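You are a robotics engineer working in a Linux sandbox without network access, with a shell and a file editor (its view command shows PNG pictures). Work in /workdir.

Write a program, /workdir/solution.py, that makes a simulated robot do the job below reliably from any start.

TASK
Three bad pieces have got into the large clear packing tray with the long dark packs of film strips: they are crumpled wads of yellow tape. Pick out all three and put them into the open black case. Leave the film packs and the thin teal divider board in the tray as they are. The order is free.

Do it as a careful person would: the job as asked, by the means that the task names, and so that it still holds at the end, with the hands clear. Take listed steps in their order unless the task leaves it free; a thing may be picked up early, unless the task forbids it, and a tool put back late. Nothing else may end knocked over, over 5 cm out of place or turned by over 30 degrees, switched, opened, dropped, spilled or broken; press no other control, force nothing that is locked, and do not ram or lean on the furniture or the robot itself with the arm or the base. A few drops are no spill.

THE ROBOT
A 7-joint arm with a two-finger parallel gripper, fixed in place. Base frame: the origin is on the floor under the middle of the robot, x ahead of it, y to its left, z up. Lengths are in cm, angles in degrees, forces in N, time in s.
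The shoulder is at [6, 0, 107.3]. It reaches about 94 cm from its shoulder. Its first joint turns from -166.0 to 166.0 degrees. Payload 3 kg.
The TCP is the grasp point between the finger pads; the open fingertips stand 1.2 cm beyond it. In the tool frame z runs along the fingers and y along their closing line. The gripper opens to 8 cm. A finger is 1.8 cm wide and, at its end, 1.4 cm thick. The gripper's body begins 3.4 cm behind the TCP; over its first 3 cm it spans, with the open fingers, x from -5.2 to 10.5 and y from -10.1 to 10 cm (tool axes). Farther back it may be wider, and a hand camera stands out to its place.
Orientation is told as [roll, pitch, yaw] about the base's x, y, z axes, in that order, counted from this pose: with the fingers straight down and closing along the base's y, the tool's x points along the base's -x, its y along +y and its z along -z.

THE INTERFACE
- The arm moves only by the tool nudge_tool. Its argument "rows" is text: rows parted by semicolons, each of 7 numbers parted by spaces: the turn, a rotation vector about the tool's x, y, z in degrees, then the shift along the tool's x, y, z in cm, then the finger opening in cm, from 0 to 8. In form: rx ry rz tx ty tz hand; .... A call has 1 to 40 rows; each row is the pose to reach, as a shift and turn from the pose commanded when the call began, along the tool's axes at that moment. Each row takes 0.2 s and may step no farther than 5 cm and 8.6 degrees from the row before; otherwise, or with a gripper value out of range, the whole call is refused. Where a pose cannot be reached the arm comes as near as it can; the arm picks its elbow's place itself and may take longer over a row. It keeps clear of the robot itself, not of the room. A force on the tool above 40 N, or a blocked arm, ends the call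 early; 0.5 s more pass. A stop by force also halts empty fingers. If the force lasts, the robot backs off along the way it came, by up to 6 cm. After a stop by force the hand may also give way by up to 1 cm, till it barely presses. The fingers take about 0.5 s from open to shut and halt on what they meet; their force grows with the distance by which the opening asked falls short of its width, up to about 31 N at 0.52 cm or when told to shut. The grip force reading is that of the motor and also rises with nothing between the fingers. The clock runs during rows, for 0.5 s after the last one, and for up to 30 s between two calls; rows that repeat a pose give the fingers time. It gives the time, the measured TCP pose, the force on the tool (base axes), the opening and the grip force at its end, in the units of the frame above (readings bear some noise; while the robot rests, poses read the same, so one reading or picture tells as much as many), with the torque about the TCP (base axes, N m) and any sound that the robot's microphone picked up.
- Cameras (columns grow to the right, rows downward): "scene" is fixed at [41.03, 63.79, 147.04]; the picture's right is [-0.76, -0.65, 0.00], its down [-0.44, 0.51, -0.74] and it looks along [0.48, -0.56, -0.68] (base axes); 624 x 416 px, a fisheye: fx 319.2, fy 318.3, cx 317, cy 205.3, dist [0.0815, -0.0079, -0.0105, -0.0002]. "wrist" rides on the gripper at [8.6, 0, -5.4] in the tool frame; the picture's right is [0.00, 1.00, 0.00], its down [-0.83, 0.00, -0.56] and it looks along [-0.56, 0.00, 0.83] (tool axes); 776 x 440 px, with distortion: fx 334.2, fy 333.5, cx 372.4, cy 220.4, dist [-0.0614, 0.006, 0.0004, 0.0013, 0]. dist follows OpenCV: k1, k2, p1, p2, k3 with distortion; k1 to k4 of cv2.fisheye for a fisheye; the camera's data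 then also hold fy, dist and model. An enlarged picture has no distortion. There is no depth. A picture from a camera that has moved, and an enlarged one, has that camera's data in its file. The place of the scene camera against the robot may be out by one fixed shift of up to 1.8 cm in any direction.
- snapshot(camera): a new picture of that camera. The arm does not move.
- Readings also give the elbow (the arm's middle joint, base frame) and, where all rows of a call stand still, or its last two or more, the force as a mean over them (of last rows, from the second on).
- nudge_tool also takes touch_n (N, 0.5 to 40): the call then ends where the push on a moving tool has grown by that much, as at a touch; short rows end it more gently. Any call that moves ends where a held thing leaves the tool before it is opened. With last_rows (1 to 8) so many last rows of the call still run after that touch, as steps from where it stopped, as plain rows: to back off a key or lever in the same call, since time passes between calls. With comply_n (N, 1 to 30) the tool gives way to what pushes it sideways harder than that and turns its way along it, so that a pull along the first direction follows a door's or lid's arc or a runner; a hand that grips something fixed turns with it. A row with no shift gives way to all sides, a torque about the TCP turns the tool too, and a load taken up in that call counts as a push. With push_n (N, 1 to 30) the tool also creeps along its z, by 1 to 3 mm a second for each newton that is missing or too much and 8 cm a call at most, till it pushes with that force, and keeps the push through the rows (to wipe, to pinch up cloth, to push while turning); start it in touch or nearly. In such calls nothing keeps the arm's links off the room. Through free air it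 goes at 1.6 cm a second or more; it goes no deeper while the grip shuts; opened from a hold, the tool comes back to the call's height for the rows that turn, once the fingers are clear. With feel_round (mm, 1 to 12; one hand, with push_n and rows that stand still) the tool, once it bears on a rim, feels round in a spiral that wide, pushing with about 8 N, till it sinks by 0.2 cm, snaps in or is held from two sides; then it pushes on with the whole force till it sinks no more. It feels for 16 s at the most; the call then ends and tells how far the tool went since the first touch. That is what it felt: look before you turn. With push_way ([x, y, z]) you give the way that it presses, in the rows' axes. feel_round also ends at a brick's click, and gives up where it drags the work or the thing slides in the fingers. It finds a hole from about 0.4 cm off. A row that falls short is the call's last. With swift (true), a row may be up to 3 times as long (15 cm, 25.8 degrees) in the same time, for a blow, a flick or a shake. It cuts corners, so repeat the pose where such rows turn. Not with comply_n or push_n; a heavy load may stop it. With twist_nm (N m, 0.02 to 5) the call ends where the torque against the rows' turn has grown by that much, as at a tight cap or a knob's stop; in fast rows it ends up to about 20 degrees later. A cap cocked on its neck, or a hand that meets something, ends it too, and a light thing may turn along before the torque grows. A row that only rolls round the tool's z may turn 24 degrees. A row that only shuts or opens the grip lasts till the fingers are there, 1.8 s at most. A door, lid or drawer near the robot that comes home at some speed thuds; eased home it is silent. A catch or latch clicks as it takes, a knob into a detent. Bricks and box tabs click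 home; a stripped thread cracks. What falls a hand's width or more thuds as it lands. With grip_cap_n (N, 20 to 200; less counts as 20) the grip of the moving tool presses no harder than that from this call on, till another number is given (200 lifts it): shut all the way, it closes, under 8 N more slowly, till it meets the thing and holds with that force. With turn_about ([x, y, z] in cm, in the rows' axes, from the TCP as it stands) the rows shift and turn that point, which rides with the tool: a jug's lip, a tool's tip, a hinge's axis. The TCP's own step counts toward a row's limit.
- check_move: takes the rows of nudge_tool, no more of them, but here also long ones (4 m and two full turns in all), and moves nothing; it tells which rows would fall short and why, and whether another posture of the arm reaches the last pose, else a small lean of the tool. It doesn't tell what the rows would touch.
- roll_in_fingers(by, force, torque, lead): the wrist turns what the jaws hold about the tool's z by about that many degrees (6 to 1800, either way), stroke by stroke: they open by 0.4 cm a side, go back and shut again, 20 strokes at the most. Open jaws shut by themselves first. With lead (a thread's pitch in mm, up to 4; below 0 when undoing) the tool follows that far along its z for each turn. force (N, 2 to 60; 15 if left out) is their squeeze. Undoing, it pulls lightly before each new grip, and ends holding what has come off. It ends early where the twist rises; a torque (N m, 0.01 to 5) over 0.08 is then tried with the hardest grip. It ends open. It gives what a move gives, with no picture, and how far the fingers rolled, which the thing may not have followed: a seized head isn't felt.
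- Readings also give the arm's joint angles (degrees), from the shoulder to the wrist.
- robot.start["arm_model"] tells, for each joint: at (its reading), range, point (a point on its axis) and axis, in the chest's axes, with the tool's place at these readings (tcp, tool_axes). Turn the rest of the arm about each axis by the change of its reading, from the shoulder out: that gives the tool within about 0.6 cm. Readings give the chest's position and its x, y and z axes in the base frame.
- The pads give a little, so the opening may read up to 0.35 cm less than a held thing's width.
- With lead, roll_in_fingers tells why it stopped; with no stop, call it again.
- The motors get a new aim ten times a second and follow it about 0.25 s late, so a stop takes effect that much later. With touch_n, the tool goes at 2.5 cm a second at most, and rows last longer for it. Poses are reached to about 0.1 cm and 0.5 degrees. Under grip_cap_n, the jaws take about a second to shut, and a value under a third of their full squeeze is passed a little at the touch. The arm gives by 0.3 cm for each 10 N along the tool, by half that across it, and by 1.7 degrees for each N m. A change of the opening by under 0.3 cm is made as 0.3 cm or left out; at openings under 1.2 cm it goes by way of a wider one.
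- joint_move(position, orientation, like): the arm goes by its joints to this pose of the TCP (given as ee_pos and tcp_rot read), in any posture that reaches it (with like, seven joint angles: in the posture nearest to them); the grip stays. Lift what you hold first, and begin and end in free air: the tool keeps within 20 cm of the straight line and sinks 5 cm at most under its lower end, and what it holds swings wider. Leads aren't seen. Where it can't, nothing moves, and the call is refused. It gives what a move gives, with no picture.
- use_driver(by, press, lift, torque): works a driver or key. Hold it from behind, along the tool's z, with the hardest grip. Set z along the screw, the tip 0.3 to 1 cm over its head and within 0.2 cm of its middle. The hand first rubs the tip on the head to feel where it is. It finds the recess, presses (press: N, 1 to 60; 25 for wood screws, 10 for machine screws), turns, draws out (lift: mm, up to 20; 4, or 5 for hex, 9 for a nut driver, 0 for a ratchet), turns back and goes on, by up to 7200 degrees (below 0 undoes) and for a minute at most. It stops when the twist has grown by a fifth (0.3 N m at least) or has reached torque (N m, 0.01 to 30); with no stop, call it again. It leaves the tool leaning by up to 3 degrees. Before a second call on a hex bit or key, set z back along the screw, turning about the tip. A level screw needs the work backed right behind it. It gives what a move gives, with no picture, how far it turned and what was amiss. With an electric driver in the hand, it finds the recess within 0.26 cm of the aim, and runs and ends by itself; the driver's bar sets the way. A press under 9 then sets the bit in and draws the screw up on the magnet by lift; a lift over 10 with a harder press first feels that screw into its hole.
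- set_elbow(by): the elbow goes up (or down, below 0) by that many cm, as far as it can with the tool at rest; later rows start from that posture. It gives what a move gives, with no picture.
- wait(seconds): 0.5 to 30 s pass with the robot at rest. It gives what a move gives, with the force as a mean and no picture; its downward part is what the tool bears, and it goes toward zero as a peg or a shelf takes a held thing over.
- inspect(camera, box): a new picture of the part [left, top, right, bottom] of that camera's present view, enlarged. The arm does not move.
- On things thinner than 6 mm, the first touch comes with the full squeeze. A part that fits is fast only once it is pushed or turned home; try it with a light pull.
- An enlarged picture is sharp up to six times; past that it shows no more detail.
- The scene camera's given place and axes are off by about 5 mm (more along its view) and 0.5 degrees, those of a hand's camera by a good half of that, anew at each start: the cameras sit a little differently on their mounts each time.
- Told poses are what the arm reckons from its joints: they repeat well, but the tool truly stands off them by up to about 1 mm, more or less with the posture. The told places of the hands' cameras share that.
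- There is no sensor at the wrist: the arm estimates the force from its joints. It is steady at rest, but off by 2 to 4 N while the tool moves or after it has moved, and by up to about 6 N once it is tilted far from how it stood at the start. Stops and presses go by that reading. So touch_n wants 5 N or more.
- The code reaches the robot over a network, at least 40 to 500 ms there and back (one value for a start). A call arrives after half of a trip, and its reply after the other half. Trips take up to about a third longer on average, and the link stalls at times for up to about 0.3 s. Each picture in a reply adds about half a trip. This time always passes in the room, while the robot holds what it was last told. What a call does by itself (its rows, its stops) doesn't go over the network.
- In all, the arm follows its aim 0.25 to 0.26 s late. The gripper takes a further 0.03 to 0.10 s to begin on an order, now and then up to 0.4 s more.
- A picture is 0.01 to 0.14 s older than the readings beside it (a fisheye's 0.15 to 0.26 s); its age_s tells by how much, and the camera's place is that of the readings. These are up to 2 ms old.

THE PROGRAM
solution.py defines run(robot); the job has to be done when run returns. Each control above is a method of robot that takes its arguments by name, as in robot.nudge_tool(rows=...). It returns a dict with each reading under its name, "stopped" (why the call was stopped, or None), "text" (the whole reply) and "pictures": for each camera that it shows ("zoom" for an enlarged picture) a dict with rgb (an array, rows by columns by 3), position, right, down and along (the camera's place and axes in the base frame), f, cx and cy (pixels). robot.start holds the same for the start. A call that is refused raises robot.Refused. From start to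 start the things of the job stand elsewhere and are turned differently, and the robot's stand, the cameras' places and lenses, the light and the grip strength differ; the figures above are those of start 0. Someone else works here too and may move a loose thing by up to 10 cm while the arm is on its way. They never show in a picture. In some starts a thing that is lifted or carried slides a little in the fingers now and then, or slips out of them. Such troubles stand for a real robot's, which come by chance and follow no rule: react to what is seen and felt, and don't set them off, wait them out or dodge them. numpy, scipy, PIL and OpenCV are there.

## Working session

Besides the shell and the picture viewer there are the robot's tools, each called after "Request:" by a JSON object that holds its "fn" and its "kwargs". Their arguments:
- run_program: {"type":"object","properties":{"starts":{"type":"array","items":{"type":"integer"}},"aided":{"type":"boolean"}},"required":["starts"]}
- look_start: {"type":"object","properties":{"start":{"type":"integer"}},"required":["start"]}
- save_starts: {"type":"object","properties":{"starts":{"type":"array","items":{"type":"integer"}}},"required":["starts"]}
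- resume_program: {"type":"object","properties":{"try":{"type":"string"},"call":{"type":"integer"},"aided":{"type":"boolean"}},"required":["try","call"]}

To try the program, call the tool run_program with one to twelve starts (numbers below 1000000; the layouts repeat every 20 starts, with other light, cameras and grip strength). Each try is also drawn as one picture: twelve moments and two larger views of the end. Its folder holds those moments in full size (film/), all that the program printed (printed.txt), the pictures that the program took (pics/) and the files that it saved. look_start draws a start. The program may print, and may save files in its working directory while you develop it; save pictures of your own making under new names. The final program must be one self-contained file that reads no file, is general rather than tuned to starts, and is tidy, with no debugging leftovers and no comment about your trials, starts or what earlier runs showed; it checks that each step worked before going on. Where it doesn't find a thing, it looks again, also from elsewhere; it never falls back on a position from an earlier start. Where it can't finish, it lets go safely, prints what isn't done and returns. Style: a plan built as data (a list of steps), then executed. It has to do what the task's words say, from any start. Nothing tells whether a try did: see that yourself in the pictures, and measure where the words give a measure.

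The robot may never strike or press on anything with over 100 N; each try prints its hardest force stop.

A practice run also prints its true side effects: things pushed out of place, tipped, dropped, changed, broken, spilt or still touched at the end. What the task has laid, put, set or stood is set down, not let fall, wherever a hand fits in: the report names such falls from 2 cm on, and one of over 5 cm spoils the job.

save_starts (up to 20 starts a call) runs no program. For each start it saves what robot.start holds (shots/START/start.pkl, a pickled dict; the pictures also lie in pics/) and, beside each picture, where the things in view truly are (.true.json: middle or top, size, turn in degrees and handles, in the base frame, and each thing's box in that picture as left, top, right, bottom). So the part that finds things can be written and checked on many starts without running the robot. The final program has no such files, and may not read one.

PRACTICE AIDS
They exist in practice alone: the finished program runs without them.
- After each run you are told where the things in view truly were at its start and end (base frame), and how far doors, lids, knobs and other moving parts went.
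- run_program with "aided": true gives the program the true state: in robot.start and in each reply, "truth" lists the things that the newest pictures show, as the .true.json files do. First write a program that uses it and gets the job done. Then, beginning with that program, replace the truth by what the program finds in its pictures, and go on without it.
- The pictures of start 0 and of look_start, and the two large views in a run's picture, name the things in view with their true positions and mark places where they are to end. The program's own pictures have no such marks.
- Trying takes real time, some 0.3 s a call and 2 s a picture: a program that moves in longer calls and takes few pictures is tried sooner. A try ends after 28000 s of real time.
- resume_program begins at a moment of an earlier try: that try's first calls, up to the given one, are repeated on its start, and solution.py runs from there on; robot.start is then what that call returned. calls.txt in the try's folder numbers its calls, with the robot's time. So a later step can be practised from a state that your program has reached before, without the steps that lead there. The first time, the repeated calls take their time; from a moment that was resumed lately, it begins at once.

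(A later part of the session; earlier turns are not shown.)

Request:
{"fn": "run_program", "kwargs": {"starts": [0,1,2,3,4,6,7,8,9,10,13,16], "aided": true}}

```text
start 0: the program ran to its end; ended at 31 s after 23 calls; force stops 0; side effects: none; picture: runs/007_start0/film.png
truly, at the start (base frame, cm): wad of used tape middle [47.4, 37.4, 76.2], turned -45.0 degrees; storage case middle [80.6, 18.4, 78.3], turned 45.0 degrees; wad of used tape middle [40.4, 54.3, 76.3], turned -45.0 degrees; wad of used tape middle [58.0, 39.6, 76.1], turned -45.0 degrees
truly, at the end (base frame, cm): wad of used tape middle [47.4, 37.4, 76.2], turned -45.0 degrees; storage case middle [80.6, 18.4, 78.3], turned 45.0 degrees; wad of used tape middle [40.4, 54.3, 76.3], turned -45.0 degrees; wad of used tape middle [58.0, 39.6, 76.1], turned -45.0 degrees; thick film pack middle [79.0, 57.7, 76.2]; packing tray middle [64.3, 60.6, 76.2], turned -61.0 degrees
go [ 46.23  33.75 114.21] -> [46.15, 33.75, 114.24] [-0.1, 17.9, 39.9] F [0.3, -1.4, -3.7] w 8.01 0.0 stop None t 3.0 []
go [ 56.72  13.59 114.21] -> [56.77, 13.58, 114.23] [0.0, 18.1, 15.2] F [-0.6, -0.4, -2.6] w 8.01 0.1 stop None t 4.8 []
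go [52.55 40.38 89.97] -> [52.65, 40.51, 89.99] [-0.2, 22.1, 29.9] F [-0.9, -2.4, -0.5] w 8.01 0.0 stop None t 7.5 []
go [44.23 49.74 90.07] -> [44.27, 49.67, 90.08] [0.1, 22.0, -50.2] F [-0.9, 0.8, -2.3] w 8.01 0.1 stop None t 10.3 []
go [56.97 45.46 89.87] -> [56.95, 45.51, 89.85] [0.3, 21.9, 100.5] F [-0.5, -1.1, -2.1] w 8.01 0.1 stop None t 15.2 []
go [ 60  20 100] -> [59.8, 19.89, 99.89] [-0.3, -0.4, 99.9] F [0.2, 1.3, -2.4] w 8.01 0.0 stop None t 17.2 []
go [80.56 25.51 96.19] -> [80.58, 25.53, 96.13] [0.6, 28.1, 135.2] F [0.4, -0.2, -0.8] w 8.01 0.0 stop None t 19.1 []
go [73.49 18.44 96.19] -> [73.48, 18.46, 96.15] [-0.3, 28.1, 134.8] F [0.6, 0.0, -1.2] w 8.01 0.1 stop None t 20.5 []
go [84.98 18.54 87.  ] -> [84.94, 18.54, 86.99] [-13.9, 0.1, 135.0] F [-1.2, 1.3, 0.2] w 3.81 0.1 stop None t 22.3 []
go [80.46 14.02 87.  ] -> [80.54, 14.01, 87.07] [13.8, -0.3, 135.1] F [0.0, -0.8, -2.5] w 3.81 0.0 stop None t 24.1 []
go [74.24 16.28 90.  ] -> [74.19, 16.27, 89.92] [-0.1, 0.1, 44.8] F [-0.3, 0.1, -1.4] w 3.81 0.0 stop None t 27.4 []
go [80.74 22.78 87.  ] -> [80.76, 22.85, 87.11] [14.2, -0.2, -44.9] F [-1.0, -0.3, -1.3] w 3.81 0.1 stop None t 30.5 []
{'stopped': None, 'text': 'every row is in reach', 'every row is in reach': '', 'truth': [{'name': 'wad of used tape', 'centre': [47.4, 37.4, 76.2], 'size': [5.4, 4.3, 2.7], 'yaw': -45.0, 'tilt': 0, 'foot_top_z': [74.9, 77.6]}, {'name': 'storage case', 'centre': [80.6, 18.4, 78.3], 'size': [19.0, 14.0, 7.6], 'yaw': 45.0, 'tilt': 0, 'foot_top_z': [74.5, 82.1]}, {'name': 'wad of used tape', 'centre': [40.4, 54.3, 76.3], 'size': [4.5, 3.6, 2.2], 'yaw': -45.0, 'tilt': 0, 'foot_top_z': [75.2, 77.4]}, {'name': 'wad of used tape', 'centre': [58.0, 39.6, 76.1], 'size': [4.9, 3.6, 2.5], 'yaw': -45.0, 'tilt': 0, 'foot_top_z': [74.9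, 77.4]}, {'name': 'thick film pack', 'centre': [79.0, 57.7, 76.2], 'corners': [[95.3, 74.8, 76.2], [56.0, 52.1, 76.2], [62.7, 40.6, 76.1], [101.9, 63.3, 76.3]], 'top_z': 77.4}, {'name': 'packing tray', 'centre': [64.3, 60.6, 76.2], 'size': [40.0, 78.0, 3.5], 'yaw': -61.0, 'tilt': 0, 'foot_top_z': [74.5, 78.0]}], 'pictures': {}}

start 1: the program ran to its end; ended at 35 s after 23 calls; force stops 0; side effects: none; picture: runs/007_start1/film.png
truly, at the start (base frame, cm): wad of used tape middle [47.4, 30.4, 76.2], turned -45.0 degrees; storage case middle [77.1, 11.6, 78.3], turned -134.0 degrees; wad of used tape middle [40.4, 47.3, 76.3], turned -45.0 degrees; wad of used tape middle [58.0, 32.6, 76.1], turned -45.0 degrees
truly, at the end (base frame, cm): wad of used tape middle [47.4, 30.4, 76.2], turned -45.0 degrees; storage case middle [77.1, 11.6, 78.3], turned -134.0 degrees; wad of used tape middle [40.4, 47.3, 76.3], turned -45.0 degrees; wad of used tape middle [58.0, 32.6, 76.1], turned -45.0 degrees; thick film pack middle [79.0, 50.7, 76.2]; packing tray middle [64.3, 53.5, 76.2], turned -61.0 degrees
go [ 46.23  33.75 114.21] -> [46.19, 33.71, 114.2] [-0.1, 18.1, 39.9] F [-1.0, -2.2, 0.5] w 8.01 0.1 stop None t 1.9 []
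go [ 56.72  13.59 114.21] -> [56.75, 13.61, 114.2] [0.4, 17.9, 15.0] F [-0.8, -1.9, -0.5] w 8.01 0.1 stop None t 4.2 []
go [52.55 33.38 89.97] -> [52.55, 33.3, 89.83] [-0.5, 22.2, 30.0] F [-0.4, -1.4, -0.3] w 8.01 0.1 stop None t 6.9 []
go [44.23 42.74 90.07] -> [44.25, 42.68, 90.16] [-0.1, 22.2, -50.4] F [-0.6, -1.4, -0.6] w 8.01 0.0 stop None t 10.2 []
go [56.97 38.46 89.87] -> [56.94, 38.6, 89.91] [0.1, 21.8, 100.7] F [-1.7, -2.6, -0.2] w 8.01 0.1 stop None t 15.6 []
go [ 60  20 100] -> [59.85, 19.96, 99.98] [-0.5, -0.1, 100.0] F [-1.4, -1.0, -0.1] w 8.01 0.1 stop None t 17.9 []
go [77.06 18.71 96.19] -> [77.06, 18.59, 96.16] [0.3, 27.8, 134.6] F [-0.8, -2.0, 0.2] w 8.01 0.0 stop None t 20.0 []
go [69.99 11.64 96.19] -> [69.99, 11.63, 96.2] [-0.1, 28.1, 135.1] F [-0.8, -2.3, 0.4] w 8.01 0.1 stop None t 21.9 []
go [81.48 11.74 87.  ] -> [81.48, 11.82, 87.03] [-14.1, 0.2, 134.9] F [-0.3, -3.0, 0.9] w 3.84 0.1 stop None t 24.8 []
go [76.96  7.22 87.  ] -> [77.01, 7.07, 87.04] [14.0, 0.0, 135.1] F [0.1, -1.2, -0.3] w 3.84 0.0 stop None t 27.5 []
go [70.74  9.48 90.  ] -> [70.67, 9.49, 90.0] [-0.1, 0.3, 44.9] F [-2.0, -1.1, -1.2] w 3.84 0.0 stop None t 31.2 []
go [77.24 15.98 87.  ] -> [77.29, 16.08, 87.02] [13.9, 0.2, -45.0] F [-1.7, -1.0, -0.1] w 3.84 0.0 stop None t 34.6 []
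{'stopped': None, 'text': 'every row is in reach', 'every row is in reach': '', 'truth': [{'name': 'wad of used tape', 'centre': [47.4, 30.4, 76.2], 'size': [5.4, 4.3, 2.7], 'yaw': -45.0, 'tilt': 0, 'foot_top_z': [74.9, 77.6]}, {'name': 'storage case', 'centre': [77.1, 11.6, 78.3], 'size': [19.0, 14.0, 7.6], 'yaw': -134.0, 'tilt': 0, 'foot_top_z': [74.5, 82.1]}, {'name': 'wad of used tape', 'centre': [40.4, 47.3, 76.3], 'size': [4.5, 3.6, 2.2], 'yaw': -45.0, 'tilt': 0, 'foot_top_z': [75.2, 77.4]}, {'name': 'wad of used tape', 'centre': [58.0, 32.6, 76.1], 'size': [4.9, 3.6, 2.5], 'yaw': -45.0, 'tilt': 0, 'foot_top_z': [74.9, 77.4]}, {'name': 'thick film pack', 'centre': [79.0, 50.7, 76.2], 'corners': [[95.2, 67.8, 76.2], [56.0, 45.1, 76.2], [62.7, 33.6, 76.1], [101.9, 56.3, 76.3]], 'top_z': 77.4}, {'name': 'packing tray', 'centre': [64.3, 53.5, 76.2], 'size': [40.0, 78.0, 3.5], 'yaw': -61.0, 'tilt': 0, 'foot_top_z': [74.5, 78.0]}], 'pictures': {}}

start 2: the program ran to its end; ended at 29 s after 23 calls; force stops 0; side effects: none; picture: runs/007_start2/film.png
truly, at the start (base frame, cm): wad of used tape middle [47.4, 23.3, 76.2], turned -45.0 degrees; storage case middle [80.6, 4.2, 78.3], turned 45.0 degrees; wad of used tape middle [40.4, 40.2, 76.3], turned -45.0 degrees; wad of used tape middle [58.0, 25.5, 76.1], turned -45.0 degrees
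truly, at the end (base frame, cm): wad of used tape middle [47.4, 23.3, 76.2], turned -45.0 degrees; storage case middle [80.6, 4.2, 78.3], turned 45.0 degrees; wad of used tape middle [40.4, 40.2, 76.3], turned -45.0 degrees; wad of used tape middle [58.0, 25.5, 76.1], turned -45.0 degrees; thick film pack middle [79.0, 43.6, 76.2]; packing tray middle [64.3, 46.4, 76.2], turned -61.0 degrees
go [ 46.23  33.75 114.21] -> [46.16, 33.76, 114.17] [-0.1, 18.2, 40.1] F [-0.3, -0.1, 1.2] w 8.0 0.0 stop None t 1.8 []
go [ 56.72  13.59 114.21] -> [56.73, 13.55, 114.19] [0.2, 18.0, 15.0] F [2.7, 1.7, 0.1] w 8.0 0.0 stop None t 3.7 []
go [52.55 26.28 89.97] -> [52.6, 26.34, 90.02] [-0.2, 21.8, 29.9] F [0.0, 1.5, 2.2] w 8.0 0.1 stop None t 5.8 []
go [44.23 35.64 90.07] -> [44.23, 35.59, 90.07] [-0.3, 22.2, -50.2] F [-1.3, -0.6, 0.7] w 8.0 0.0 stop None t 8.9 []
go [56.97 31.36 89.87] -> [56.95, 31.43, 89.93] [0.0, 22.1, 100.2] F [0.4, -1.6, 1.9] w 8.0 0.0 stop None t 13.8 []
go [ 60  20 100] -> [59.91, 19.91, 99.92] [-0.1, -0.2, 100.1] F [1.2, -0.7, 2.1] w 8.0 0.0 stop None t 15.3 []
go [80.56 11.31 96.19] -> [80.63, 11.2, 96.27] [0.4, 27.8, 135.0] F [0.9, -1.0, 1.4] w 8.0 0.0 stop None t 17.1 []
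go [73.49  4.24 96.19] -> [73.39, 4.3, 96.1] [-0.6, 28.2, 134.6] F [-0.5, 0.1, 2.9] w 8.0 0.0 stop None t 18.4 []
go [84.98  4.34 87.  ] -> [85.02, 4.37, 87.05] [-13.7, 0.0, 135.2] F [0.7, -0.2, 2.5] w 3.78 0.0 stop None t 20.3 []
go [80.46 -0.18 87.  ] -> [80.57, -0.22, 86.99] [13.6, 0.1, 134.7] F [1.7, -0.6, 1.4] w 3.78 0.0 stop None t 21.8 []
go [74.24  2.08 90.  ] -> [74.16, 2.01, 89.94] [0.0, 0.0, 45.2] F [1.5, 0.5, 2.2] w 3.78 0.1 stop None t 25.1 []
go [80.74  8.58 87.  ] -> [80.76, 8.61, 86.98] [13.7, 0.1, -45.2] F [-1.2, 0.3, 1.4] w 3.78 0.1 stop None t 28.3 []
{'stopped': None, 'text': 'every row is in reach', 'every row is in reach': '', 'truth': [{'name': 'wad of used tape', 'centre': [47.4, 23.3, 76.2], 'size': [5.4, 4.3, 2.7], 'yaw': -45.0, 'tilt': 0, 'foot_top_z': [74.9, 77.6]}, {'name': 'storage case', 'centre': [80.6, 4.2, 78.3], 'size': [19.0, 14.0, 7.6], 'yaw': 45.0, 'tilt': 0, 'foot_top_z': [74.5, 82.1]}, {'name': 'wad of used tape', 'centre': [40.4, 40.2, 76.3], 'size': [4.5, 3.6, 2.2], 'yaw': -45.0, 'tilt': 0, 'foot_top_z': [75.2, 77.4]}, {'name': 'wad of used tape', 'centre': [58.0, 25.5, 76.1], 'size': [4.9, 3.6, 2.5], 'yaw': -45.0, 'tilt': 0, 'foot_top_z': [74.9, 77.4]}, {'name': 'thick film pack', 'centre': [79.0, 43.6, 76.2], 'corners': [[95.3, 60.7, 76.2], [56.0, 38.0, 76.2], [62.7, 26.5, 76.1], [101.9, 49.2, 76.3]], 'top_z': 77.4}, {'name': 'packing tray', 'centre': [64.3, 46.4, 76.2], 'size': [40.0, 78.0, 3.5], 'yaw': -61.0, 'tilt': 0, 'foot_top_z': [74.5, 78.0]}], 'pictures': {}}

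start 3: the program ran to its end; ended at 34 s after 23 calls; force stops 0; side effects: none; picture: runs/007_start3/film.png
truly, at the start (base frame, cm): wad of used tape middle [43.8, 33.9, 76.2], turned -45.0 degrees; storage case middle [77.1, 14.9, 78.3], turned 45.0 degrees; wad of used tape middle [36.8, 50.8, 76.3], turned -45.0 degrees; wad of used tape middle [54.5, 36.1, 76.1], turned -45.0 degrees; divider board middle [36.5, 52.5, 75.0], turned -59.0 degrees
truly, at the end (base frame, cm): wad of used tape middle [43.8, 33.9, 76.2], turned -45.0 degrees; storage case middle [77.1, 14.9, 78.3], turned 45.0 degrees; wad of used tape middle [36.8, 50.8, 76.3], turned -45.0 degrees; wad of used tape middle [54.5, 36.1, 76.1], turned -45.0 degrees; thick film pack middle [75.4, 54.2, 76.2]; packing tray middle [60.8, 57.1, 76.2], turned -61.0 degrees
go [ 46.23  33.75 114.21] -> [46.21, 33.75, 114.14] [-0.1, 18.0, 39.8] F [0.0, 0.1, -1.3] w 8.0 0.1 stop None t 1.8 []
go [ 56.72  13.59 114.21] -> [56.82, 13.72, 114.32] [0.1, 17.9, 15.2] F [-0.1, 0.3, 0.3] w 8.0 0.0 stop None t 4.5 []
go [48.95 36.88 89.97] -> [48.97, 36.7, 89.97] [0.1, 22.3, 29.9] F [-0.5, 1.8, 1.8] w 8.0 0.0 stop None t 7.9 []
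go [40.63 46.24 90.07] -> [40.55, 46.19, 89.95] [0.0, 22.0, -49.7] F [1.0, -0.2, 1.4] w 8.0 0.1 stop None t 11.6 []
go [53.47 41.96 89.87] -> [53.51, 41.98, 89.88] [-0.1, 22.2, 100.0] F [-0.8, 1.6, 1.3] w 8.0 0.1 stop None t 16.4 []
go [ 60  20 100] -> [59.83, 19.93, 99.93] [-0.2, -0.5, 99.6] F [0.9, 1.0, 0.1] w 8.0 0.2 stop None t 18.7 []
go [77.06 22.01 96.19] -> [77.08, 22.11, 96.21] [0.6, 28.1, 135.6] F [-0.1, 0.7, 1.0] w 8.0 0.1 stop None t 20.7 []
go [69.99 14.94 96.19] -> [69.94, 14.9, 96.16] [-0.5, 28.3, 134.7] F [1.8, 0.5, 1.6] w 8.0 0.2 stop None t 22.0 []
go [81.48 15.04 87.  ] -> [81.5, 15.15, 86.92] [-13.9, 0.0, 135.0] F [0.9, 2.5, 1.4] w 3.84 0.1 stop None t 24.6 []
go [76.96 10.52 87.  ] -> [76.92, 10.4, 87.01] [14.2, -0.2, 134.9] F [1.3, 0.9, 0.1] w 3.84 0.1 stop None t 26.9 []
go [70.74 12.78 90.  ] -> [70.72, 12.79, 89.99] [-0.1, 0.0, 44.9] F [1.2, -1.5, 0.3] w 3.84 0.0 stop None t 30.2 []
go [77.24 19.28 87.  ] -> [77.26, 19.26, 86.99] [14.1, 0.3, -44.9] F [0.1, 1.6, 2.1] w 3.84 0.0 stop None t 33.4 []
{'stopped': None, 'text': 'every row is in reach', 'every row is in reach': '', 'truth': [{'name': 'wad of used tape', 'centre': [43.8, 33.9, 76.2], 'size': [5.4, 4.3, 2.7], 'yaw': -45.0, 'tilt': 0, 'foot_top_z': [74.9, 77.6]}, {'name': 'storage case', 'centre': [77.1, 14.9, 78.3], 'size': [19.0, 14.0, 7.6], 'yaw': 45.0, 'tilt': 0, 'foot_top_z': [74.5, 82.1]}, {'name': 'wad of used tape', 'centre': [36.8, 50.8, 76.3], 'size': [4.5, 3.6, 2.2], 'yaw': -45.0, 'tilt': 0, 'foot_top_z': [75.2, 77.4]}, {'name': 'wad of used tape', 'centre': [54.5, 36.1, 76.1], 'size': [4.9, 3.6, 2.5], 'yaw': -45.0, 'tilt': 0, 'foot_top_z': [74.9, 77.4]}, {'name': 'thick film pack', 'centre': [75.4, 54.2, 76.2], 'corners': [[91.7, 71.3, 76.2], [52.5, 48.6, 76.2], [59.1, 37.1, 76.1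], [98.4, 59.8, 76.3]], 'top_z': 77.4}, {'name': 'packing tray', 'centre': [60.8, 57.1, 76.2], 'size': [40.0, 78.0, 3.5], 'yaw': -61.0, 'tilt': 0, 'foot_top_z': [74.5, 78.0]}], 'pictures': {}}

start 4: the program ran to its end; ended at 31 s after 23 calls; force stops 0; side effects: none; picture: runs/007_start4/film.png
truly, at the start (base frame, cm): wad of used tape middle [50.9, 33.9, 76.2], turned -45.0 degrees; storage case middle [84.1, 14.8, 78.3], turned 45.0 degrees; wad of used tape middle [43.9, 50.8, 76.3], turned -45.0 degrees; wad of used tape middle [61.5, 36.1, 76.1], turned -45.0 degrees
truly, at the end (base frame, cm): wad of used tape middle [50.9, 33.9, 76.2], turned -45.0 degrees; storage case middle [88.5, 17.4, 78.3], turned 47.0 degrees; wad of used tape middle [43.9, 50.8, 76.3], turned -45.0 degrees; wad of used tape middle [61.5, 36.1, 76.1], turned -45.0 degrees; thick film pack middle [82.5, 54.2, 76.2]; packing tray middle [67.9, 57.0, 76.2], turned -61.0 degrees
go [ 46.23  33.75 114.21] -> [46.25, 33.68, 114.27] [0.0, 18.0, 40.2] F [-0.5, 0.1, 1.1] w 8.01 0.0 stop None t 2.2 []
go [ 56.72  13.59 114.21] -> [56.65, 13.55, 114.2] [0.1, 18.0, 14.6] F [-0.6, -0.6, 1.4] w 8.01 0.1 stop None t 4.2 []
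go [56.05 36.88 89.97] -> [55.94, 36.85, 89.9] [-0.3, 22.2, 30.2] F [-0.1, -0.9, 2.4] w 8.01 0.2 stop None t 6.9 []
go [47.73 46.24 90.07] -> [47.73, 46.25, 90.06] [0.1, 22.1, -50.4] F [0.5, -1.1, 2.2] w 8.01 0.1 stop None t 9.8 []
go [60.47 41.96 89.87] -> [60.48, 42.05, 89.93] [0.0, 21.7, 100.5] F [-0.3, -0.8, 2.1] w 8.01 0.0 stop None t 14.7 []
go [ 60  20 100] -> [59.9, 19.98, 100.01] [0.0, 0.1, 100.0] F [-1.1, -1.1, 2.6] w 8.01 0.1 stop None t 16.8 []
go [84.06 21.91 96.19] -> [84.07, 21.89, 96.24] [0.3, 28.2, 135.1] F [0.1, -0.5, 1.5] w 8.01 0.1 stop None t 18.9 []
go [76.99 14.84 96.19] -> [76.99, 14.84, 96.25] [-0.2, 28.0, 134.9] F [1.8, -0.7, 1.1] w 8.01 0.0 stop None t 20.4 []
go [88.48 14.94 87.  ] -> [88.52, 14.99, 86.99] [-14.0, 0.2, 134.9] F [0.1, -1.1, 2.0] w 3.78 0.1 stop None t 22.9 []
go [83.96 10.42 87.  ] -> [86.79, 13.24, 87.02] [-4.0, -0.1, 134.9] F [0.4, -2.1, 2.2] w 3.78 0.0 stop None t 24.8 []
go [77.74 12.68 90.  ] -> [77.65, 12.77, 89.96] [0.2, -0.1, 44.7] F [0.0, -0.8, -0.1] w 3.78 0.2 stop None t 27.9 []
go [84.24 19.18 87.  ] -> [84.24, 19.09, 87.0] [13.7, -0.1, -45.0] F [0.0, -2.3, 1.7] w 3.78 0.0 stop None t 31.1 []
{'stopped': None, 'text': 'every row is in reach', 'every row is in reach': '', 'truth': [{'name': 'wad of used tape', 'centre': [50.9, 33.9, 76.2], 'size': [5.4, 4.3, 2.7], 'yaw': -45.0, 'tilt': 0, 'foot_top_z': [74.9, 77.6]}, {'name': 'storage case', 'centre': [88.5, 17.4, 78.3], 'size': [19.0, 14.0, 7.6], 'yaw': 47.0, 'tilt': 0, 'foot_top_z': [74.5, 82.1]}, {'name': 'wad of used tape', 'centre': [43.9, 50.8, 76.3], 'size': [4.5, 3.6, 2.2], 'yaw': -45.0, 'tilt': 0, 'foot_top_z': [75.2, 77.4]}, {'name': 'wad of used tape', 'centre': [61.5, 36.1, 76.1], 'size': [4.9, 3.6, 2.5], 'yaw': -45.0, 'tilt': 0, 'foot_top_z': [74.9, 77.4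]}, {'name': 'thick film pack', 'centre': [82.5, 54.2, 76.2], 'corners': [[98.8, 71.3, 76.2], [59.6, 48.6, 76.2], [66.2, 37.1, 76.1], [105.4, 59.8, 76.3]], 'top_z': 77.4}, {'name': 'packing tray', 'centre': [67.9, 57.0, 76.2], 'size': [40.0, 78.0, 3.5], 'yaw': -61.0, 'tilt': 0, 'foot_top_z': [74.5, 78.0]}], 'pictures': {}}

start 6: the program ran to its end; ended at 35 s after 23 calls; force stops 0; side effects: none; picture: runs/007_start6/film.png
truly, at the start (base frame, cm): wad of used tape middle [47.4, 23.3, 76.2], turned -45.0 degrees; storage case middle [80.6, 4.2, 78.3], turned 45.0 degrees; wad of used tape middle [40.4, 40.2, 76.3], turned -45.0 degrees; wad of used tape middle [58.0, 25.5, 76.1], turned -45.0 degrees
truly, at the end (base frame, cm): wad of used tape middle [47.4, 23.3, 76.2], turned -45.0 degrees; storage case middle [73.9, 2.6, 78.3], turned 45.0 degrees; wad of used tape middle [40.4, 40.2, 76.3], turned -45.0 degrees; wad of used tape middle [58.0, 25.5, 76.1], turned -45.0 degrees; thick film pack middle [79.0, 43.6, 76.2]; packing tray middle [64.3, 46.4, 76.2], turned -61.0 degrees
go [ 46.23  33.75 114.21] -> [46.17, 33.79, 114.2] [-0.3, 18.2, 39.7] F [0.3, -3.2, 0.5] w 7.99 0.1 stop None t 2.5 []
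go [ 56.72  13.59 114.21] -> [56.83, 13.63, 114.09] [0.5, 18.0, 15.6] F [0.3, -1.1, 1.4] w 7.99 0.1 stop None t 5.0 []
go [52.55 26.28 89.97] -> [52.63, 26.26, 90.01] [-0.4, 22.2, 29.7] F [-0.1, -2.4, 0.4] w 7.99 0.2 stop None t 7.6 []
go [44.23 35.64 90.07] -> [44.25, 35.51, 90.0] [0.2, 22.0, -50.0] F [0.1, -2.0, -1.5] w 7.99 0.0 stop None t 11.1 []
go [56.97 31.36 89.87] -> [56.97, 31.48, 89.88] [0.0, 21.7, 100.0] F [1.2, -0.6, 1.2] w 7.99 0.1 stop None t 16.5 []
go [ 60  20 100] -> [60.02, 20.01, 100.0] [-0.3, 0.1, 100.4] F [0.4, -0.9, -0.9] w 7.99 0.0 stop None t 18.6 []
go [80.56 11.31 96.19] -> [80.46, 11.18, 96.06] [0.5, 27.5, 134.9] F [0.0, -1.9, 0.6] w 7.99 0.0 stop None t 20.6 []
go [73.49  4.24 96.19] -> [73.41, 4.22, 96.19] [-0.6, 28.5, 134.7] F [0.6, -1.5, -0.9] w 7.99 0.0 stop None t 22.5 []
go [84.98  4.34 87.  ] -> [85.0, 4.26, 86.9] [-13.8, -0.2, 135.0] F [-0.1, 0.2, 0.3] w 3.77 0.0 stop None t 24.9 []
go [80.46 -0.18 87.  ] -> [80.48, -0.12, 87.08] [14.2, 0.2, 135.0] F [1.9, -1.2, 0.6] w 3.77 0.1 stop None t 27.2 []
go [74.24  2.08 90.  ] -> [74.2, 2.08, 90.0] [0.0, -0.2, 44.8] F [0.5, -1.3, -1.3] w 3.77 0.2 stop None t 31.0 []
go [80.74  8.58 87.  ] -> [80.7, 8.62, 87.0] [13.8, 0.4, -44.8] F [-0.5, -2.9, -0.5] w 3.77 0.1 stop None t 34.4 []
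{'stopped': None, 'text': 'every row is in reach', 'every row is in reach': '', 'truth': [{'name': 'wad of used tape', 'centre': [47.4, 23.3, 76.2], 'size': [5.4, 4.3, 2.7], 'yaw': -45.0, 'tilt': 0, 'foot_top_z': [74.9, 77.6]}, {'name': 'storage case', 'centre': [73.9, 2.6, 78.3], 'size': [19.0, 14.0, 7.6], 'yaw': 45.0, 'tilt': 0, 'foot_top_z': [74.5, 82.1]}, {'name': 'wad of used tape', 'centre': [40.4, 40.2, 76.3], 'size': [4.5, 3.6, 2.2], 'yaw': -45.0, 'tilt': 0, 'foot_top_z': [75.2, 77.4]}, {'name': 'wad of used tape', 'centre': [58.0, 25.5, 76.1], 'size': [4.9, 3.6, 2.5], 'yaw': -45.0, 'tilt': 0, 'foot_top_z': [74.9, 77.4]}, {'name': 'thick film pack', 'centre': [79.0, 43.6, 76.2], 'corners': [[95.3, 60.7, 76.2], [56.0, 38.0, 76.2], [62.7, 26.5, 76.1], [101.9, 49.2, 76.3]], 'top_z': 77.4}, {'name': 'packing tray', 'centre': [64.3, 46.4, 76.2], 'size': [40.0, 78.0, 3.5], 'yaw': -61.0, 'tilt': 0, 'foot_top_z': [74.5, 78.0]}], 'pictures': {}}

start 7: the program ran to its end; ended at 33 s after 23 calls; force stops 0; side effects: none; picture: runs/007_start7/film.png
truly, at the start (base frame, cm): wad of used tape middle [43.8, 33.9, 76.2], turned -45.0 degrees; storage case middle [77.1, 14.9, 78.3], turned 45.0 degrees; wad of used tape middle [36.8, 50.8, 76.3], turned -45.0 degrees; wad of used tape middle [54.5, 36.1, 76.1], turned -45.0 degrees; divider board middle [36.5, 52.5, 75.0], turned -59.0 degrees
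truly, at the end (base frame, cm): wad of used tape middle [43.8, 33.9, 76.2], turned -45.0 degrees; storage case middle [81.1, 22.1, 78.3], turned 44.0 degrees; wad of used tape middle [36.8, 50.8, 76.3], turned -45.0 degrees; wad of used tape middle [54.5, 36.1, 76.1], turned -45.0 degrees; thick film pack middle [75.4, 54.2, 76.2]; packing tray middle [60.8, 57.1, 76.2], turned -61.0 degrees
go [ 46.23  33.75 114.21] -> [46.22, 33.69, 114.19] [0.5, 18.1, 40.2] F [-1.1, 0.5, -1.1] w 8.0 0.1 stop None t 1.8 []
go [ 56.72  13.59 114.21] -> [56.73, 13.69, 114.36] [-0.2, 17.6, 15.1] F [-1.7, 0.4, -1.3] w 8.0 0.1 stop None t 4.5 []
go [48.95 36.88 89.97] -> [49.04, 36.79, 89.96] [-0.2, 22.1, 29.7] F [-0.3, 0.0, -0.5] w 8.0 0.0 stop None t 7.8 []
go [40.63 46.24 90.07] -> [40.59, 46.15, 90.14] [-0.2, 22.1, -50.0] F [-2.3, 0.1, -0.7] w 8.0 0.1 stop None t 10.9 []
go [53.47 41.96 89.87] -> [53.49, 41.99, 89.85] [0.1, 22.0, 100.2] F [-0.4, 0.9, -1.8] w 8.0 0.0 stop None t 15.6 []
go [ 60  20 100] -> [59.89, 19.95, 100.03] [-0.1, -0.2, 100.0] F [-1.9, -0.4, -0.8] w 8.0 0.1 stop None t 17.8 []
go [77.06 22.01 96.19] -> [77.04, 22.0, 96.19] [0.1, 28.1, 134.8] F [-0.2, 0.8, -1.6] w 8.0 0.1 stop None t 19.8 []
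go [69.99 14.94 96.19] -> [69.93, 14.87, 96.16] [-0.4, 28.0, 134.8] F [-1.1, -0.4, -2.3] w 8.0 0.1 stop None t 21.1 []
go [81.48 15.04 87.  ] -> [81.55, 15.07, 87.01] [-13.8, -0.1, 135.2] F [0.4, -0.5, -0.5] w 3.81 0.1 stop None t 23.6 []
go [76.96 10.52 87.  ] -> [76.89, 10.52, 86.96] [14.0, 0.2, 134.9] F [0.1, -0.1, -1.4] w 3.81 0.1 stop None t 25.9 []
go [70.74 12.78 90.  ] -> [70.75, 12.8, 90.0] [-0.2, -0.1, 44.6] F [0.4, 0.6, -1.2] w 3.81 0.0 stop None t 29.3 []
go [77.24 19.28 87.  ] -> [77.18, 19.29, 86.94] [13.7, 0.2, -44.9] F [-0.8, 0.5, -1.6] w 3.81 0.0 stop None t 32.5 []
{'stopped': None, 'text': 'every row is in reach', 'every row is in reach': '', 'truth': [{'name': 'wad of used tape', 'centre': [43.8, 33.9, 76.2], 'size': [5.4, 4.3, 2.7], 'yaw': -45.0, 'tilt': 0, 'foot_top_z': [74.9, 77.6]}, {'name': 'storage case', 'centre': [81.1, 22.1, 78.3], 'size': [19.0, 14.0, 7.6], 'yaw': 44.0, 'tilt': 0, 'foot_top_z': [74.5, 82.1]}, {'name': 'wad of used tape', 'centre': [36.8, 50.8, 76.3], 'size': [4.5, 3.6, 2.2], 'yaw': -45.0, 'tilt': 0, 'foot_top_z': [75.2, 77.4]}, {'name': 'wad of used tape', 'centre': [54.5, 36.1, 76.1], 'size': [4.9, 3.6, 2.5], 'yaw': -45.0, 'tilt': 0, 'foot_top_z': [74.9, 77.4]}, {'name': 'thick film pack', 'centre': [75.4, 54.2, 76.2], 'corners': [[91.7, 71.3, 76.2], [52.5, 48.6, 76.2], [59.1, 37.1, 76.1], [98.4, 59.8, 76.3]], 'top_z': 77.4}, {'name': 'packing tray', 'centre': [60.8, 57.1, 76.2], 'size': [40.0, 78.0, 3.5], 'yaw': -61.0, 'tilt': 0, 'foot_top_z': [74.5, 78.0]}], 'pictures': {}}

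start 8: the program ran to its end; ended at 38 s after 23 calls; force stops 0; side effects: none; picture: runs/007_start8/film.png
truly, at the start (base frame, cm): wad of used tape middle [50.9, 33.9, 76.2], turned -45.0 degrees; storage case middle [84.1, 14.9, 78.3], turned 45.0 degrees; wad of used tape middle [43.9, 50.8, 76.3], turned -45.0 degrees; wad of used tape middle [61.5, 36.1, 76.1], turned -45.0 degrees
truly, at the end (base frame, cm): wad of used tape middle [50.9, 33.9, 76.2], turned -45.0 degrees; storage case middle [84.1, 14.9, 78.3], turned 45.0 degrees; wad of used tape middle [43.9, 50.8, 76.3], turned -45.0 degrees; wad of used tape middle [61.5, 36.1, 76.1], turned -45.0 degrees; thick film pack middle [82.5, 54.2, 76.2]; packing tray middle [67.8, 57.1, 76.2], turned -61.0 degrees
go [ 46.23  33.75 114.21] -> [46.16, 33.75, 114.22] [-0.2, 18.2, 39.8] F [-0.8, -3.2, -1.0] w 7.99 0.1 stop None t 2.7 []
go [ 56.72  13.59 114.21] -> [56.8, 13.55, 114.11] [0.3, 18.0, 15.2] F [0.6, -1.6, 0.4] w 7.99 0.1 stop None t 5.4 []
go [56.05 36.88 89.97] -> [56.08, 36.96, 89.91] [-0.2, 22.0, 29.9] F [0.2, -0.1, -0.7] w 7.99 0.1 stop None t 8.7 []
go [47.73 46.24 90.07] -> [47.76, 46.17, 90.13] [0.2, 22.0, -49.9] F [0.9, -1.4, -1.8] w 7.99 0.1 stop None t 12.3 []
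go [60.47 41.96 89.87] -> [60.51, 41.98, 89.89] [0.2, 21.9, 100.0] F [-0.7, -1.3, 1.0] w 7.99 0.0 stop None t 17.8 []
go [ 60  20 100] -> [59.97, 20.01, 100.0] [-0.4, 0.0, 100.2] F [-0.5, -0.5, -0.5] w 7.99 0.0 stop None t 20.7 []
go [84.06 22.01 96.19] -> [84.07, 21.98, 96.08] [0.3, 27.8, 135.1] F [0.7, 0.4, 2.4] w 7.99 0.0 stop None t 23.1 []
go [76.99 14.94 96.19] -> [76.92, 14.93, 96.12] [0.1, 28.2, 135.2] F [-0.4, 0.1, 1.2] w 7.99 0.0 stop None t 25.3 []
go [88.48 15.04 87.  ] -> [88.5, 14.97, 86.99] [-14.2, -0.2, 134.6] F [-0.5, -0.4, 0.2] w 3.82 0.2 stop None t 27.9 []
go [83.96 10.52 87.  ] -> [86.65, 13.29, 87.06] [-3.6, 0.0, 134.8] F [-0.2, -0.8, 0.1] w 3.82 0.0 stop None t 30.0 []
go [77.74 12.78 90.  ] -> [77.66, 12.78, 89.93] [-0.1, 0.1, 45.0] F [0.4, -1.9, -2.0] w 3.82 0.1 stop None t 33.9 []
go [84.24 19.28 87.  ] -> [84.32, 19.33, 87.03] [13.8, 0.3, -45.1] F [0.0, 0.4, -0.2] w 3.82 0.1 stop None t 37.3 []
{'stopped': None, 'text': 'every row is in reach', 'every row is in reach': '', 'truth': [{'name': 'wad of used tape', 'centre': [50.9, 33.9, 76.2], 'size': [5.4, 4.3, 2.7], 'yaw': -45.0, 'tilt': 0, 'foot_top_z': [74.9, 77.6]}, {'name': 'storage case', 'centre': [84.1, 14.9, 78.3], 'size': [19.0, 14.0, 7.6], 'yaw': 45.0, 'tilt': 0, 'foot_top_z': [74.5, 82.1]}, {'name': 'wad of used tape', 'centre': [43.9, 50.8, 76.3], 'size': [4.5, 3.6, 2.2], 'yaw': -45.0, 'tilt': 0, 'foot_top_z': [75.2, 77.4]}, {'name': 'wad of used tape', 'centre': [61.5, 36.1, 76.1], 'size': [4.9, 3.6, 2.5], 'yaw': -45.0, 'tilt': 0, 'foot_top_z': [74.9, 77.4]}, {'name': 'thick film pack', 'centre': [82.5, 54.2, 76.2], 'corners': [[98.8, 71.3, 76.2], [59.5, 48.6, 76.2], [66.2, 37.1, 76.1], [105.4, 59.8, 76.3]], 'top_z': 77.4}, {'name': 'packing tray', 'centre': [67.8, 57.1, 76.2], 'size':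 [40.0, 78.0, 3.5], 'yaw': -61.0, 'tilt': 0, 'foot_top_z': [74.5, 78.0]}], 'pictures': {}}

start 9: the program ran to its end; ended at 40 s after 23 calls; force stops 0; side effects: none; picture: runs/007_start9/film.png
truly, at the start (base frame, cm): wad of used tape middle [47.4, 30.4, 76.2], turned -45.0 degrees; storage case middle [80.6, 11.3, 78.3], turned 45.0 degrees; wad of used tape middle [40.4, 47.3, 76.3], turned -45.0 degrees; wad of used tape middle [58.0, 32.6, 76.1], turned -45.0 degrees; divider board middle [40.0, 49.0, 75.0], turned -59.0 degrees
truly, at the end (base frame, cm): wad of used tape middle [47.4, 30.4, 76.2], turned -45.0 degrees; storage case middle [80.6, 11.3, 78.3], turned 45.0 degrees; wad of used tape middle [40.4, 47.3, 76.3], turned -45.0 degrees; wad of used tape middle [58.0, 32.6, 76.1], turned -45.0 degrees; thick film pack middle [79.0, 50.7, 76.2]; packing tray middle [64.3, 53.5, 76.2], turned -61.0 degrees
go [ 46.23  33.75 114.21] -> [46.18, 33.76, 114.25] [0.2, 18.2, 40.3] F [1.3, 1.7, -1.6] w 8.01 0.1 stop None t 1.9 []
go [ 56.72  13.59 114.21] -> [56.73, 13.49, 114.16] [0.3, 17.8, 14.8] F [-0.4, 0.0, 0.9] w 8.01 0.0 stop None t 4.9 []
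go [52.55 33.38 89.97] -> [52.62, 33.22, 89.93] [-0.3, 22.1, 30.0] F [1.9, 0.8, 0.2] w 8.01 0.1 stop None t 8.1 []
go [44.23 42.74 90.07] -> [44.15, 42.79, 90.03] [-0.2, 21.9, -50.2] F [0.6, 2.2, -0.1] w 8.01 0.0 stop None t 12.0 []
go [56.97 38.46 89.87] -> [56.95, 38.51, 89.88] [0.0, 22.0, 100.2] F [1.9, 0.3, 0.2] w 8.01 0.1 stop None t 18.0 []
go [ 60  20 100] -> [59.89, 19.94, 99.87] [-0.1, -0.2, 99.8] F [1.6, 2.7, -0.1] w 8.01 0.0 stop None t 20.9 []
go [80.56 18.41 96.19] -> [80.6, 18.51, 96.34] [0.3, 28.2, 135.3] F [2.1, 2.1, -0.3] w 8.01 0.1 stop None t 23.1 []
go [73.49 11.34 96.19] -> [73.57, 11.3, 96.16] [-0.4, 27.9, 134.8] F [2.6, -0.3, 1.8] w 8.01 0.0 stop None t 25.6 []
go [84.98 11.44 87.  ] -> [84.89, 11.38, 86.95] [-13.7, 0.0, 135.0] F [0.6, 2.0, -1.3] w 3.82 0.0 stop None t 28.4 []
go [80.46  6.92 87.  ] -> [80.51, 6.94, 87.0] [13.7, 0.1, 134.7] F [1.3, 1.9, -0.5] w 3.82 0.0 stop None t 31.0 []
go [74.24  9.18 90.  ] -> [74.2, 9.14, 90.03] [0.3, 0.0, 45.0] F [1.3, 1.6, -0.3] w 3.82 0.0 stop None t 35.2 []
go [80.74 15.68 87.  ] -> [80.68, 15.72, 87.0] [13.7, -0.1, -44.9] F [-1.5, 1.1, 0.2] w 3.82 0.0 stop None t 38.8 []
{'stopped': None, 'text': 'every row is in reach', 'every row is in reach': '', 'truth': [{'name': 'wad of used tape', 'centre': [47.4, 30.4, 76.2], 'size': [5.4, 4.3, 2.7], 'yaw': -45.0, 'tilt': 0, 'foot_top_z': [74.9, 77.6]}, {'name': 'storage case', 'centre': [80.6, 11.3, 78.3], 'size': [19.0, 14.0, 7.6], 'yaw': 45.0, 'tilt': 0, 'foot_top_z': [74.5, 82.1]}, {'name': 'wad of used tape', 'centre': [40.4, 47.3, 76.3], 'size': [4.5, 3.6, 2.2], 'yaw': -45.0, 'tilt': 0, 'foot_top_z': [75.2, 77.4]}, {'name': 'wad of used tape', 'centre': [58.0, 32.6, 76.1], 'size': [4.9, 3.6, 2.5], 'yaw': -45.0, 'tilt': 0, 'foot_top_z': [74.9, 77.4]}, {'name':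 'thick film pack', 'centre': [79.0, 50.7, 76.2], 'corners': [[95.2, 67.8, 76.2], [56.0, 45.1, 76.2], [62.7, 33.6, 76.1], [101.9, 56.3, 76.3]], 'top_z': 77.4}, {'name': 'packing tray', 'centre': [64.3, 53.5, 76.2], 'size': [40.0, 78.0, 3.5], 'yaw': -61.0, 'tilt': 0, 'foot_top_z': [74.5, 78.0]}], 'pictures': {}}

start 10: the program ran to its end; ended at 34 s after 23 calls; force stops 0; side effects: none; picture: runs/007_start10/film.png
truly, at the start (base frame, cm): wad of used tape middle [47.4, 23.3, 76.2], turned -45.0 degrees; storage case middle [80.6, 4.2, 78.3], turned 45.0 degrees; wad of used tape middle [40.4, 40.2, 76.3], turned -45.0 degrees; wad of used tape middle [58.0, 25.5, 76.1], turned -45.0 degrees; divider board middle [40.1, 41.9, 75.0], turned -59.0 degrees
truly, at the end (base frame, cm): wad of used tape middle [47.4, 23.3, 76.2], turned -45.0 degrees; storage case middle [80.6, 4.2, 78.3], turned 45.0 degrees; wad of used tape middle [40.4, 40.2, 76.3], turned -45.0 degrees; wad of used tape middle [58.0, 25.5, 76.1], turned -45.0 degrees; thick film pack middle [79.0, 43.6, 76.2]; packing tray middle [64.3, 46.4, 76.2], turned -61.0 degrees
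go [ 46.23  33.75 114.21] -> [46.17, 33.86, 114.19] [0.0, 18.1, 39.8] F [-1.7, -0.8, 1.9] w 8.0 0.1 stop None t 2.6 []
go [ 56.72  13.59 114.21] -> [56.81, 13.49, 114.2] [0.1, 18.0, 15.2] F [-0.8, -0.8, 1.2] w 8.0 0.1 stop None t 4.8 []
go [52.55 26.28 89.97] -> [52.62, 26.21, 89.95] [-0.1, 22.1, 29.7] F [-0.9, -0.9, 2.2] w 8.0 0.1 stop None t 7.9 []
go [44.23 35.64 90.07] -> [44.16, 35.6, 90.14] [-0.1, 21.9, -49.9] F [0.5, -1.6, 2.4] w 8.0 0.1 stop None t 11.0 []
go [56.97 31.36 89.87] -> [56.98, 31.39, 89.86] [-0.1, 21.7, 100.2] F [-2.0, -1.6, 2.1] w 8.0 0.0 stop None t 16.1 []
go [ 60  20 100] -> [59.94, 20.03, 99.98] [-0.1, 0.0, 100.0] F [-0.6, -0.6, -0.3] w 8.0 0.0 stop None t 18.1 []
go [80.56 11.31 96.19] -> [80.62, 11.35, 96.24] [0.1, 27.9, 135.2] F [-2.9, -0.8, 2.8] w 8.0 0.0 stop None t 19.9 []
go [73.49  4.24 96.19] -> [73.45, 4.26, 96.16] [-0.1, 28.0, 135.0] F [-4.6, -1.6, 2.7] w 8.0 0.1 stop None t 22.2 []
go [84.98  4.34 87.  ] -> [84.9, 4.23, 87.02] [-13.8, -0.1, 134.7] F [-0.7, 0.7, 0.3] w 3.8 0.0 stop None t 24.2 []
go [80.46 -0.18 87.  ] -> [80.47, -0.23, 86.93] [13.7, 0.2, 134.8] F [-1.7, -0.8, 2.6] w 3.8 0.0 stop None t 26.7 []
go [74.24  2.08 90.  ] -> [74.2, 2.19, 90.02] [0.1, 0.1, 45.0] F [-0.7, -0.6, 1.1] w 3.8 0.1 stop None t 30.2 []
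go [80.74  8.58 87.  ] -> [80.75, 8.45, 87.04] [14.0, 0.0, -44.8] F [-0.8, -1.0, 0.3] w 3.8 0.0 stop None t 33.4 []
{'stopped': None, 'text': 'every row is in reach', 'every row is in reach': '', 'truth': [{'name': 'wad of used tape', 'centre': [47.4, 23.3, 76.2], 'size': [5.4, 4.3, 2.7], 'yaw': -45.0, 'tilt': 0, 'foot_top_z': [74.9, 77.6]}, {'name': 'storage case', 'centre': [80.6, 4.2, 78.3], 'size': [19.0, 14.0, 7.6], 'yaw': 45.0, 'tilt': 0, 'foot_top_z': [74.5, 82.1]}, {'name': 'wad of used tape', 'centre': [40.4, 40.2, 76.3], 'size': [4.5, 3.6, 2.2], 'yaw': -45.0, 'tilt': 0, 'foot_top_z': [75.2, 77.4]}, {'name': 'wad of used tape', 'centre': [58.0, 25.5, 76.1], 'size': [4.9, 3.6, 2.5], 'yaw': -45.0, 'tilt': 0, 'foot_top_z': [74.9, 77.4]}, {'name': 'thick film pack', 'centre': [79.0, 43.6, 76.2], 'corners': [[95.3, 60.7, 76.2], [56.0, 38.0, 76.2], [62.7, 26.5, 76.1], [101.9, 49.2, 76.3]], 'top_z': 77.4}, {'name': 'packing tray', 'centre': [64.3, 46.4, 76.2], 'size': [40.0, 78.0, 3.5], 'yaw': -61.0, 'tilt': 0, 'foot_top_z': [74.5, 78.0]}], 'pictures': {}}

start 13: the program ran to its end; ended at 30 s after 23 calls; force stops 0; side effects: none; picture: runs/007_start13/film.png
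truly, at the start (base frame, cm): wad of used tape middle [47.4, 30.4, 76.2], turned -45.0 degrees; storage case middle [80.6, 11.3, 78.3], turned 45.0 degrees; wad of used tape middle [40.4, 47.3, 76.3], turned -45.0 degrees; wad of used tape middle [58.0, 32.6, 76.1], turned -45.0 degrees; divider board middle [40.0, 49.0, 75.0], turned -59.0 degrees
truly, at the end (base frame, cm): wad of used tape middle [47.4, 30.4, 76.2], turned -45.0 degrees; storage case middle [80.6, 11.3, 78.3], turned 45.0 degrees; wad of used tape middle [40.4, 47.3, 76.3], turned -45.0 degrees; wad of used tape middle [58.0, 32.6, 76.1], turned -45.0 degrees; thick film pack middle [79.0, 50.7, 76.2]; packing tray middle [64.3, 53.5, 76.2], turned -61.0 degrees
go [ 46.23  33.75 114.21] -> [46.25, 33.67, 114.23] [0.0, 18.1, 40.0] F [-1.8, -0.4, 0.5] w 8.01 0.2 stop None t 2.1 []
go [ 56.72  13.59 114.21] -> [56.63, 13.62, 114.14] [0.3, 18.0, 14.8] F [-0.9, 0.7, 1.7] w 8.01 0.1 stop None t 4.0 []
go [52.55 33.38 89.97] -> [52.55, 33.33, 89.87] [-0.4, 21.9, 30.1] F [2.5, -1.2, 0.5] w 8.01 0.1 stop None t 6.5 []
go [44.23 42.74 90.07] -> [44.23, 42.69, 90.17] [-0.1, 22.0, -49.9] F [-0.8, -0.4, 2.5] w 8.01 0.1 stop None t 9.5 []
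go [56.97 38.46 89.87] -> [56.98, 38.47, 89.85] [0.3, 21.9, 99.9] F [-1.7, 0.5, 0.2] w 8.01 0.1 stop None t 14.2 []
go [ 60  20 100] -> [59.91, 20.03, 99.99] [-0.4, -0.1, 100.0] F [-0.7, -0.5, 2.8] w 8.01 0.0 stop None t 16.2 []
go [80.56 18.41 96.19] -> [80.64, 18.33, 96.1] [0.5, 28.0, 135.3] F [-2.2, -2.0, -0.1] w 8.01 0.1 stop None t 18.1 []
go [73.49 11.34 96.19] -> [73.4, 11.41, 96.17] [-0.1, 28.0, 135.0] F [-1.7, -0.1, -0.3] w 8.01 0.0 stop None t 19.6 []
go [84.98 11.44 87.  ] -> [85.04, 11.48, 87.12] [-13.9, 0.0, 134.9] F [-0.1, 0.8, 1.9] w 3.77 0.1 stop None t 21.5 []
go [80.46  6.92 87.  ] -> [80.5, 6.85, 86.91] [13.5, 0.1, 135.0] F [-0.3, -0.4, 2.3] w 3.77 0.1 stop None t 23.0 []
go [74.24  9.18 90.  ] -> [74.22, 9.19, 90.02] [0.4, 0.0, 45.1] F [1.0, -2.9, 0.4] w 3.77 0.1 stop None t 26.4 []
go [80.74 15.68 87.  ] -> [80.76, 15.67, 87.01] [13.6, -0.3, -45.2] F [0.0, -1.9, -1.9] w 3.77 0.2 stop None t 29.6 []
{'stopped': None, 'text': 'every row is in reach', 'every row is in reach': '', 'truth': [{'name': 'wad of used tape', 'centre': [47.4, 30.4, 76.2], 'size': [5.4, 4.3, 2.7], 'yaw': -45.0, 'tilt': 0, 'foot_top_z': [74.9, 77.6]}, {'name': 'storage case', 'centre': [80.6, 11.3, 78.3], 'size': [19.0, 14.0, 7.6], 'yaw': 45.0, 'tilt': 0, 'foot_top_z': [74.5, 82.1]}, {'name': 'wad of used tape', 'centre': [40.4, 47.3, 76.3], 'size': [4.5, 3.6, 2.2], 'yaw': -45.0, 'tilt': 0, 'foot_top_z': [75.2, 77.4]}, {'name': 'wad of used tape', 'centre': [58.0, 32.6, 76.1], 'size': [4.9, 3.6, 2.5], 'yaw': -45.0, 'tilt': 0, 'foot_top_z': [74.9, 77.4]}, {'name': 'thick film pack', 'centre': [79.0, 50.7, 76.2], 'corners': [[95.2, 67.8, 76.2], [56.0, 45.1, 76.2], [62.7, 33.6, 76.1], [101.9, 56.3, 76.3]], 'top_z': 77.4}, {'name': 'packing tray', 'centre': [64.3, 53.5, 76.2], 'size':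 [40.0, 78.0, 3.5], 'yaw': -61.0, 'tilt': 0, 'foot_top_z': [74.5, 78.0]}], 'pictures': {}}

start 16: the program ran to its end; ended at 32 s after 23 calls; force stops 0; side effects: none; picture: runs/007_start16/film.png
truly, at the start (base frame, cm): wad of used tape middle [50.9, 33.9, 76.2], turned -45.0 degrees; storage case middle [84.1, 14.8, 78.3], turned 45.0 degrees; wad of used tape middle [43.9, 50.8, 76.3], turned -45.0 degrees; wad of used tape middle [61.5, 36.1, 76.1], turned -45.0 degrees
truly, at the end (base frame, cm): wad of used tape middle [50.9, 33.9, 76.2], turned -45.0 degrees; storage case middle [84.1, 14.8, 78.3], turned 45.0 degrees; wad of used tape middle [43.9, 50.8, 76.3], turned -45.0 degrees; wad of used tape middle [61.5, 36.1, 76.1], turned -45.0 degrees; thick film pack middle [82.5, 54.2, 76.2]; packing tray middle [67.9, 57.0, 76.2], turned -61.0 degrees
go [ 46.23  33.75 114.21] -> [46.24, 33.81, 114.2] [0.0, 18.0, 40.1] F [-1.7, -1.1, -0.2] w 8.0 0.1 stop None t 2.6 []
go [ 56.72  13.59 114.21] -> [56.63, 13.57, 114.22] [0.1, 17.9, 14.9] F [1.0, -2.3, 0.3] w 8.0 0.0 stop None t 5.3 []
go [56.05 36.88 89.97] -> [56.03, 36.92, 90.02] [-0.2, 22.1, 30.0] F [0.8, -2.8, -0.5] w 8.0 0.1 stop None t 7.9 []
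go [47.73 46.24 90.07] -> [47.79, 46.06, 90.01] [0.0, 22.3, -50.5] F [0.3, -1.3, -0.5] w 8.0 0.0 stop None t 10.8 []
go [60.47 41.96 89.87] -> [60.46, 42.11, 89.94] [0.0, 22.3, 100.2] F [-0.1, -1.1, 0.1] w 8.0 0.2 stop None t 16.6 []
go [ 60  20 100] -> [60.07, 19.9, 99.88] [0.0, -0.3, 100.1] F [-0.7, 0.9, -0.4] w 8.0 0.1 stop None t 18.8 []
go [84.06 21.91 96.19] -> [84.06, 21.98, 96.17] [0.3, 27.9, 135.2] F [-1.0, 0.2, -2.0] w 8.0 0.1 stop None t 20.8 []
go [76.99 14.84 96.19] -> [76.99, 14.79, 96.21] [-0.5, 28.5, 134.9] F [3.1, -0.5, -0.2] w 8.0 0.1 stop None t 22.3 []
go [88.48 14.94 87.  ] -> [88.43, 15.01, 86.92] [-13.8, -0.2, 135.1] F [0.9, 0.1, -0.2] w 3.78 0.1 stop None t 24.2 []
go [83.96 10.42 87.  ] -> [86.59, 13.26, 86.91] [-3.5, -0.1, 134.8] F [0.8, -0.6, 0.1] w 3.78 0.0 stop None t 25.5 []
go [77.74 12.68 90.  ] -> [77.69, 12.67, 90.03] [0.1, -0.2, 45.0] F [0.4, -1.3, -0.8] w 3.78 0.1 stop None t 28.8 []
go [84.24 19.18 87.  ] -> [84.2, 19.17, 86.99] [13.6, 0.1, -45.3] F [-0.5, -1.5, 0.9] w 3.78 0.1 stop None t 32.0 []
{'stopped': None, 'text': 'every row is in reach', 'every row is in reach': '', 'truth': [{'name': 'wad of used tape', 'centre': [50.9, 33.9, 76.2], 'size': [5.4, 4.3, 2.7], 'yaw': -45.0, 'tilt': 0, 'foot_top_z': [74.9, 77.6]}, {'name': 'storage case', 'centre': [84.1, 14.8, 78.3], 'size': [19.0, 14.0, 7.6], 'yaw': 45.0, 'tilt': 0, 'foot_top_z': [74.5, 82.1]}, {'name': 'wad of used tape', 'centre': [43.9, 50.8, 76.3], 'size': [4.5, 3.6, 2.2], 'yaw': -45.0, 'tilt': 0, 'foot_top_z': [75.2, 77.4]}, {'name': 'wad of used tape', 'centre': [61.5, 36.1, 76.1], 'size': [4.9, 3.6, 2.5], 'yaw': -45.0, 'tilt': 0, 'foot_top_z': [74.9, 77.4]}, {'name': 'thick film pack', 'centre': [82.5, 54.2, 76.2], 'corners': [[98.8, 71.3, 76.2], [59.6, 48.6, 76.2], [66.2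, 37.1, 76.1], [105.4, 59.8, 76.3]], 'top_z': 77.4}, {'name': 'packing tray', 'centre': [67.9, 57.0, 76.2], 'size': [40.0, 78.0, 3.5], 'yaw': -61.0, 'tilt': 0, 'foot_top_z': [74.5, 78.0]}], 'pictures': {}}
```

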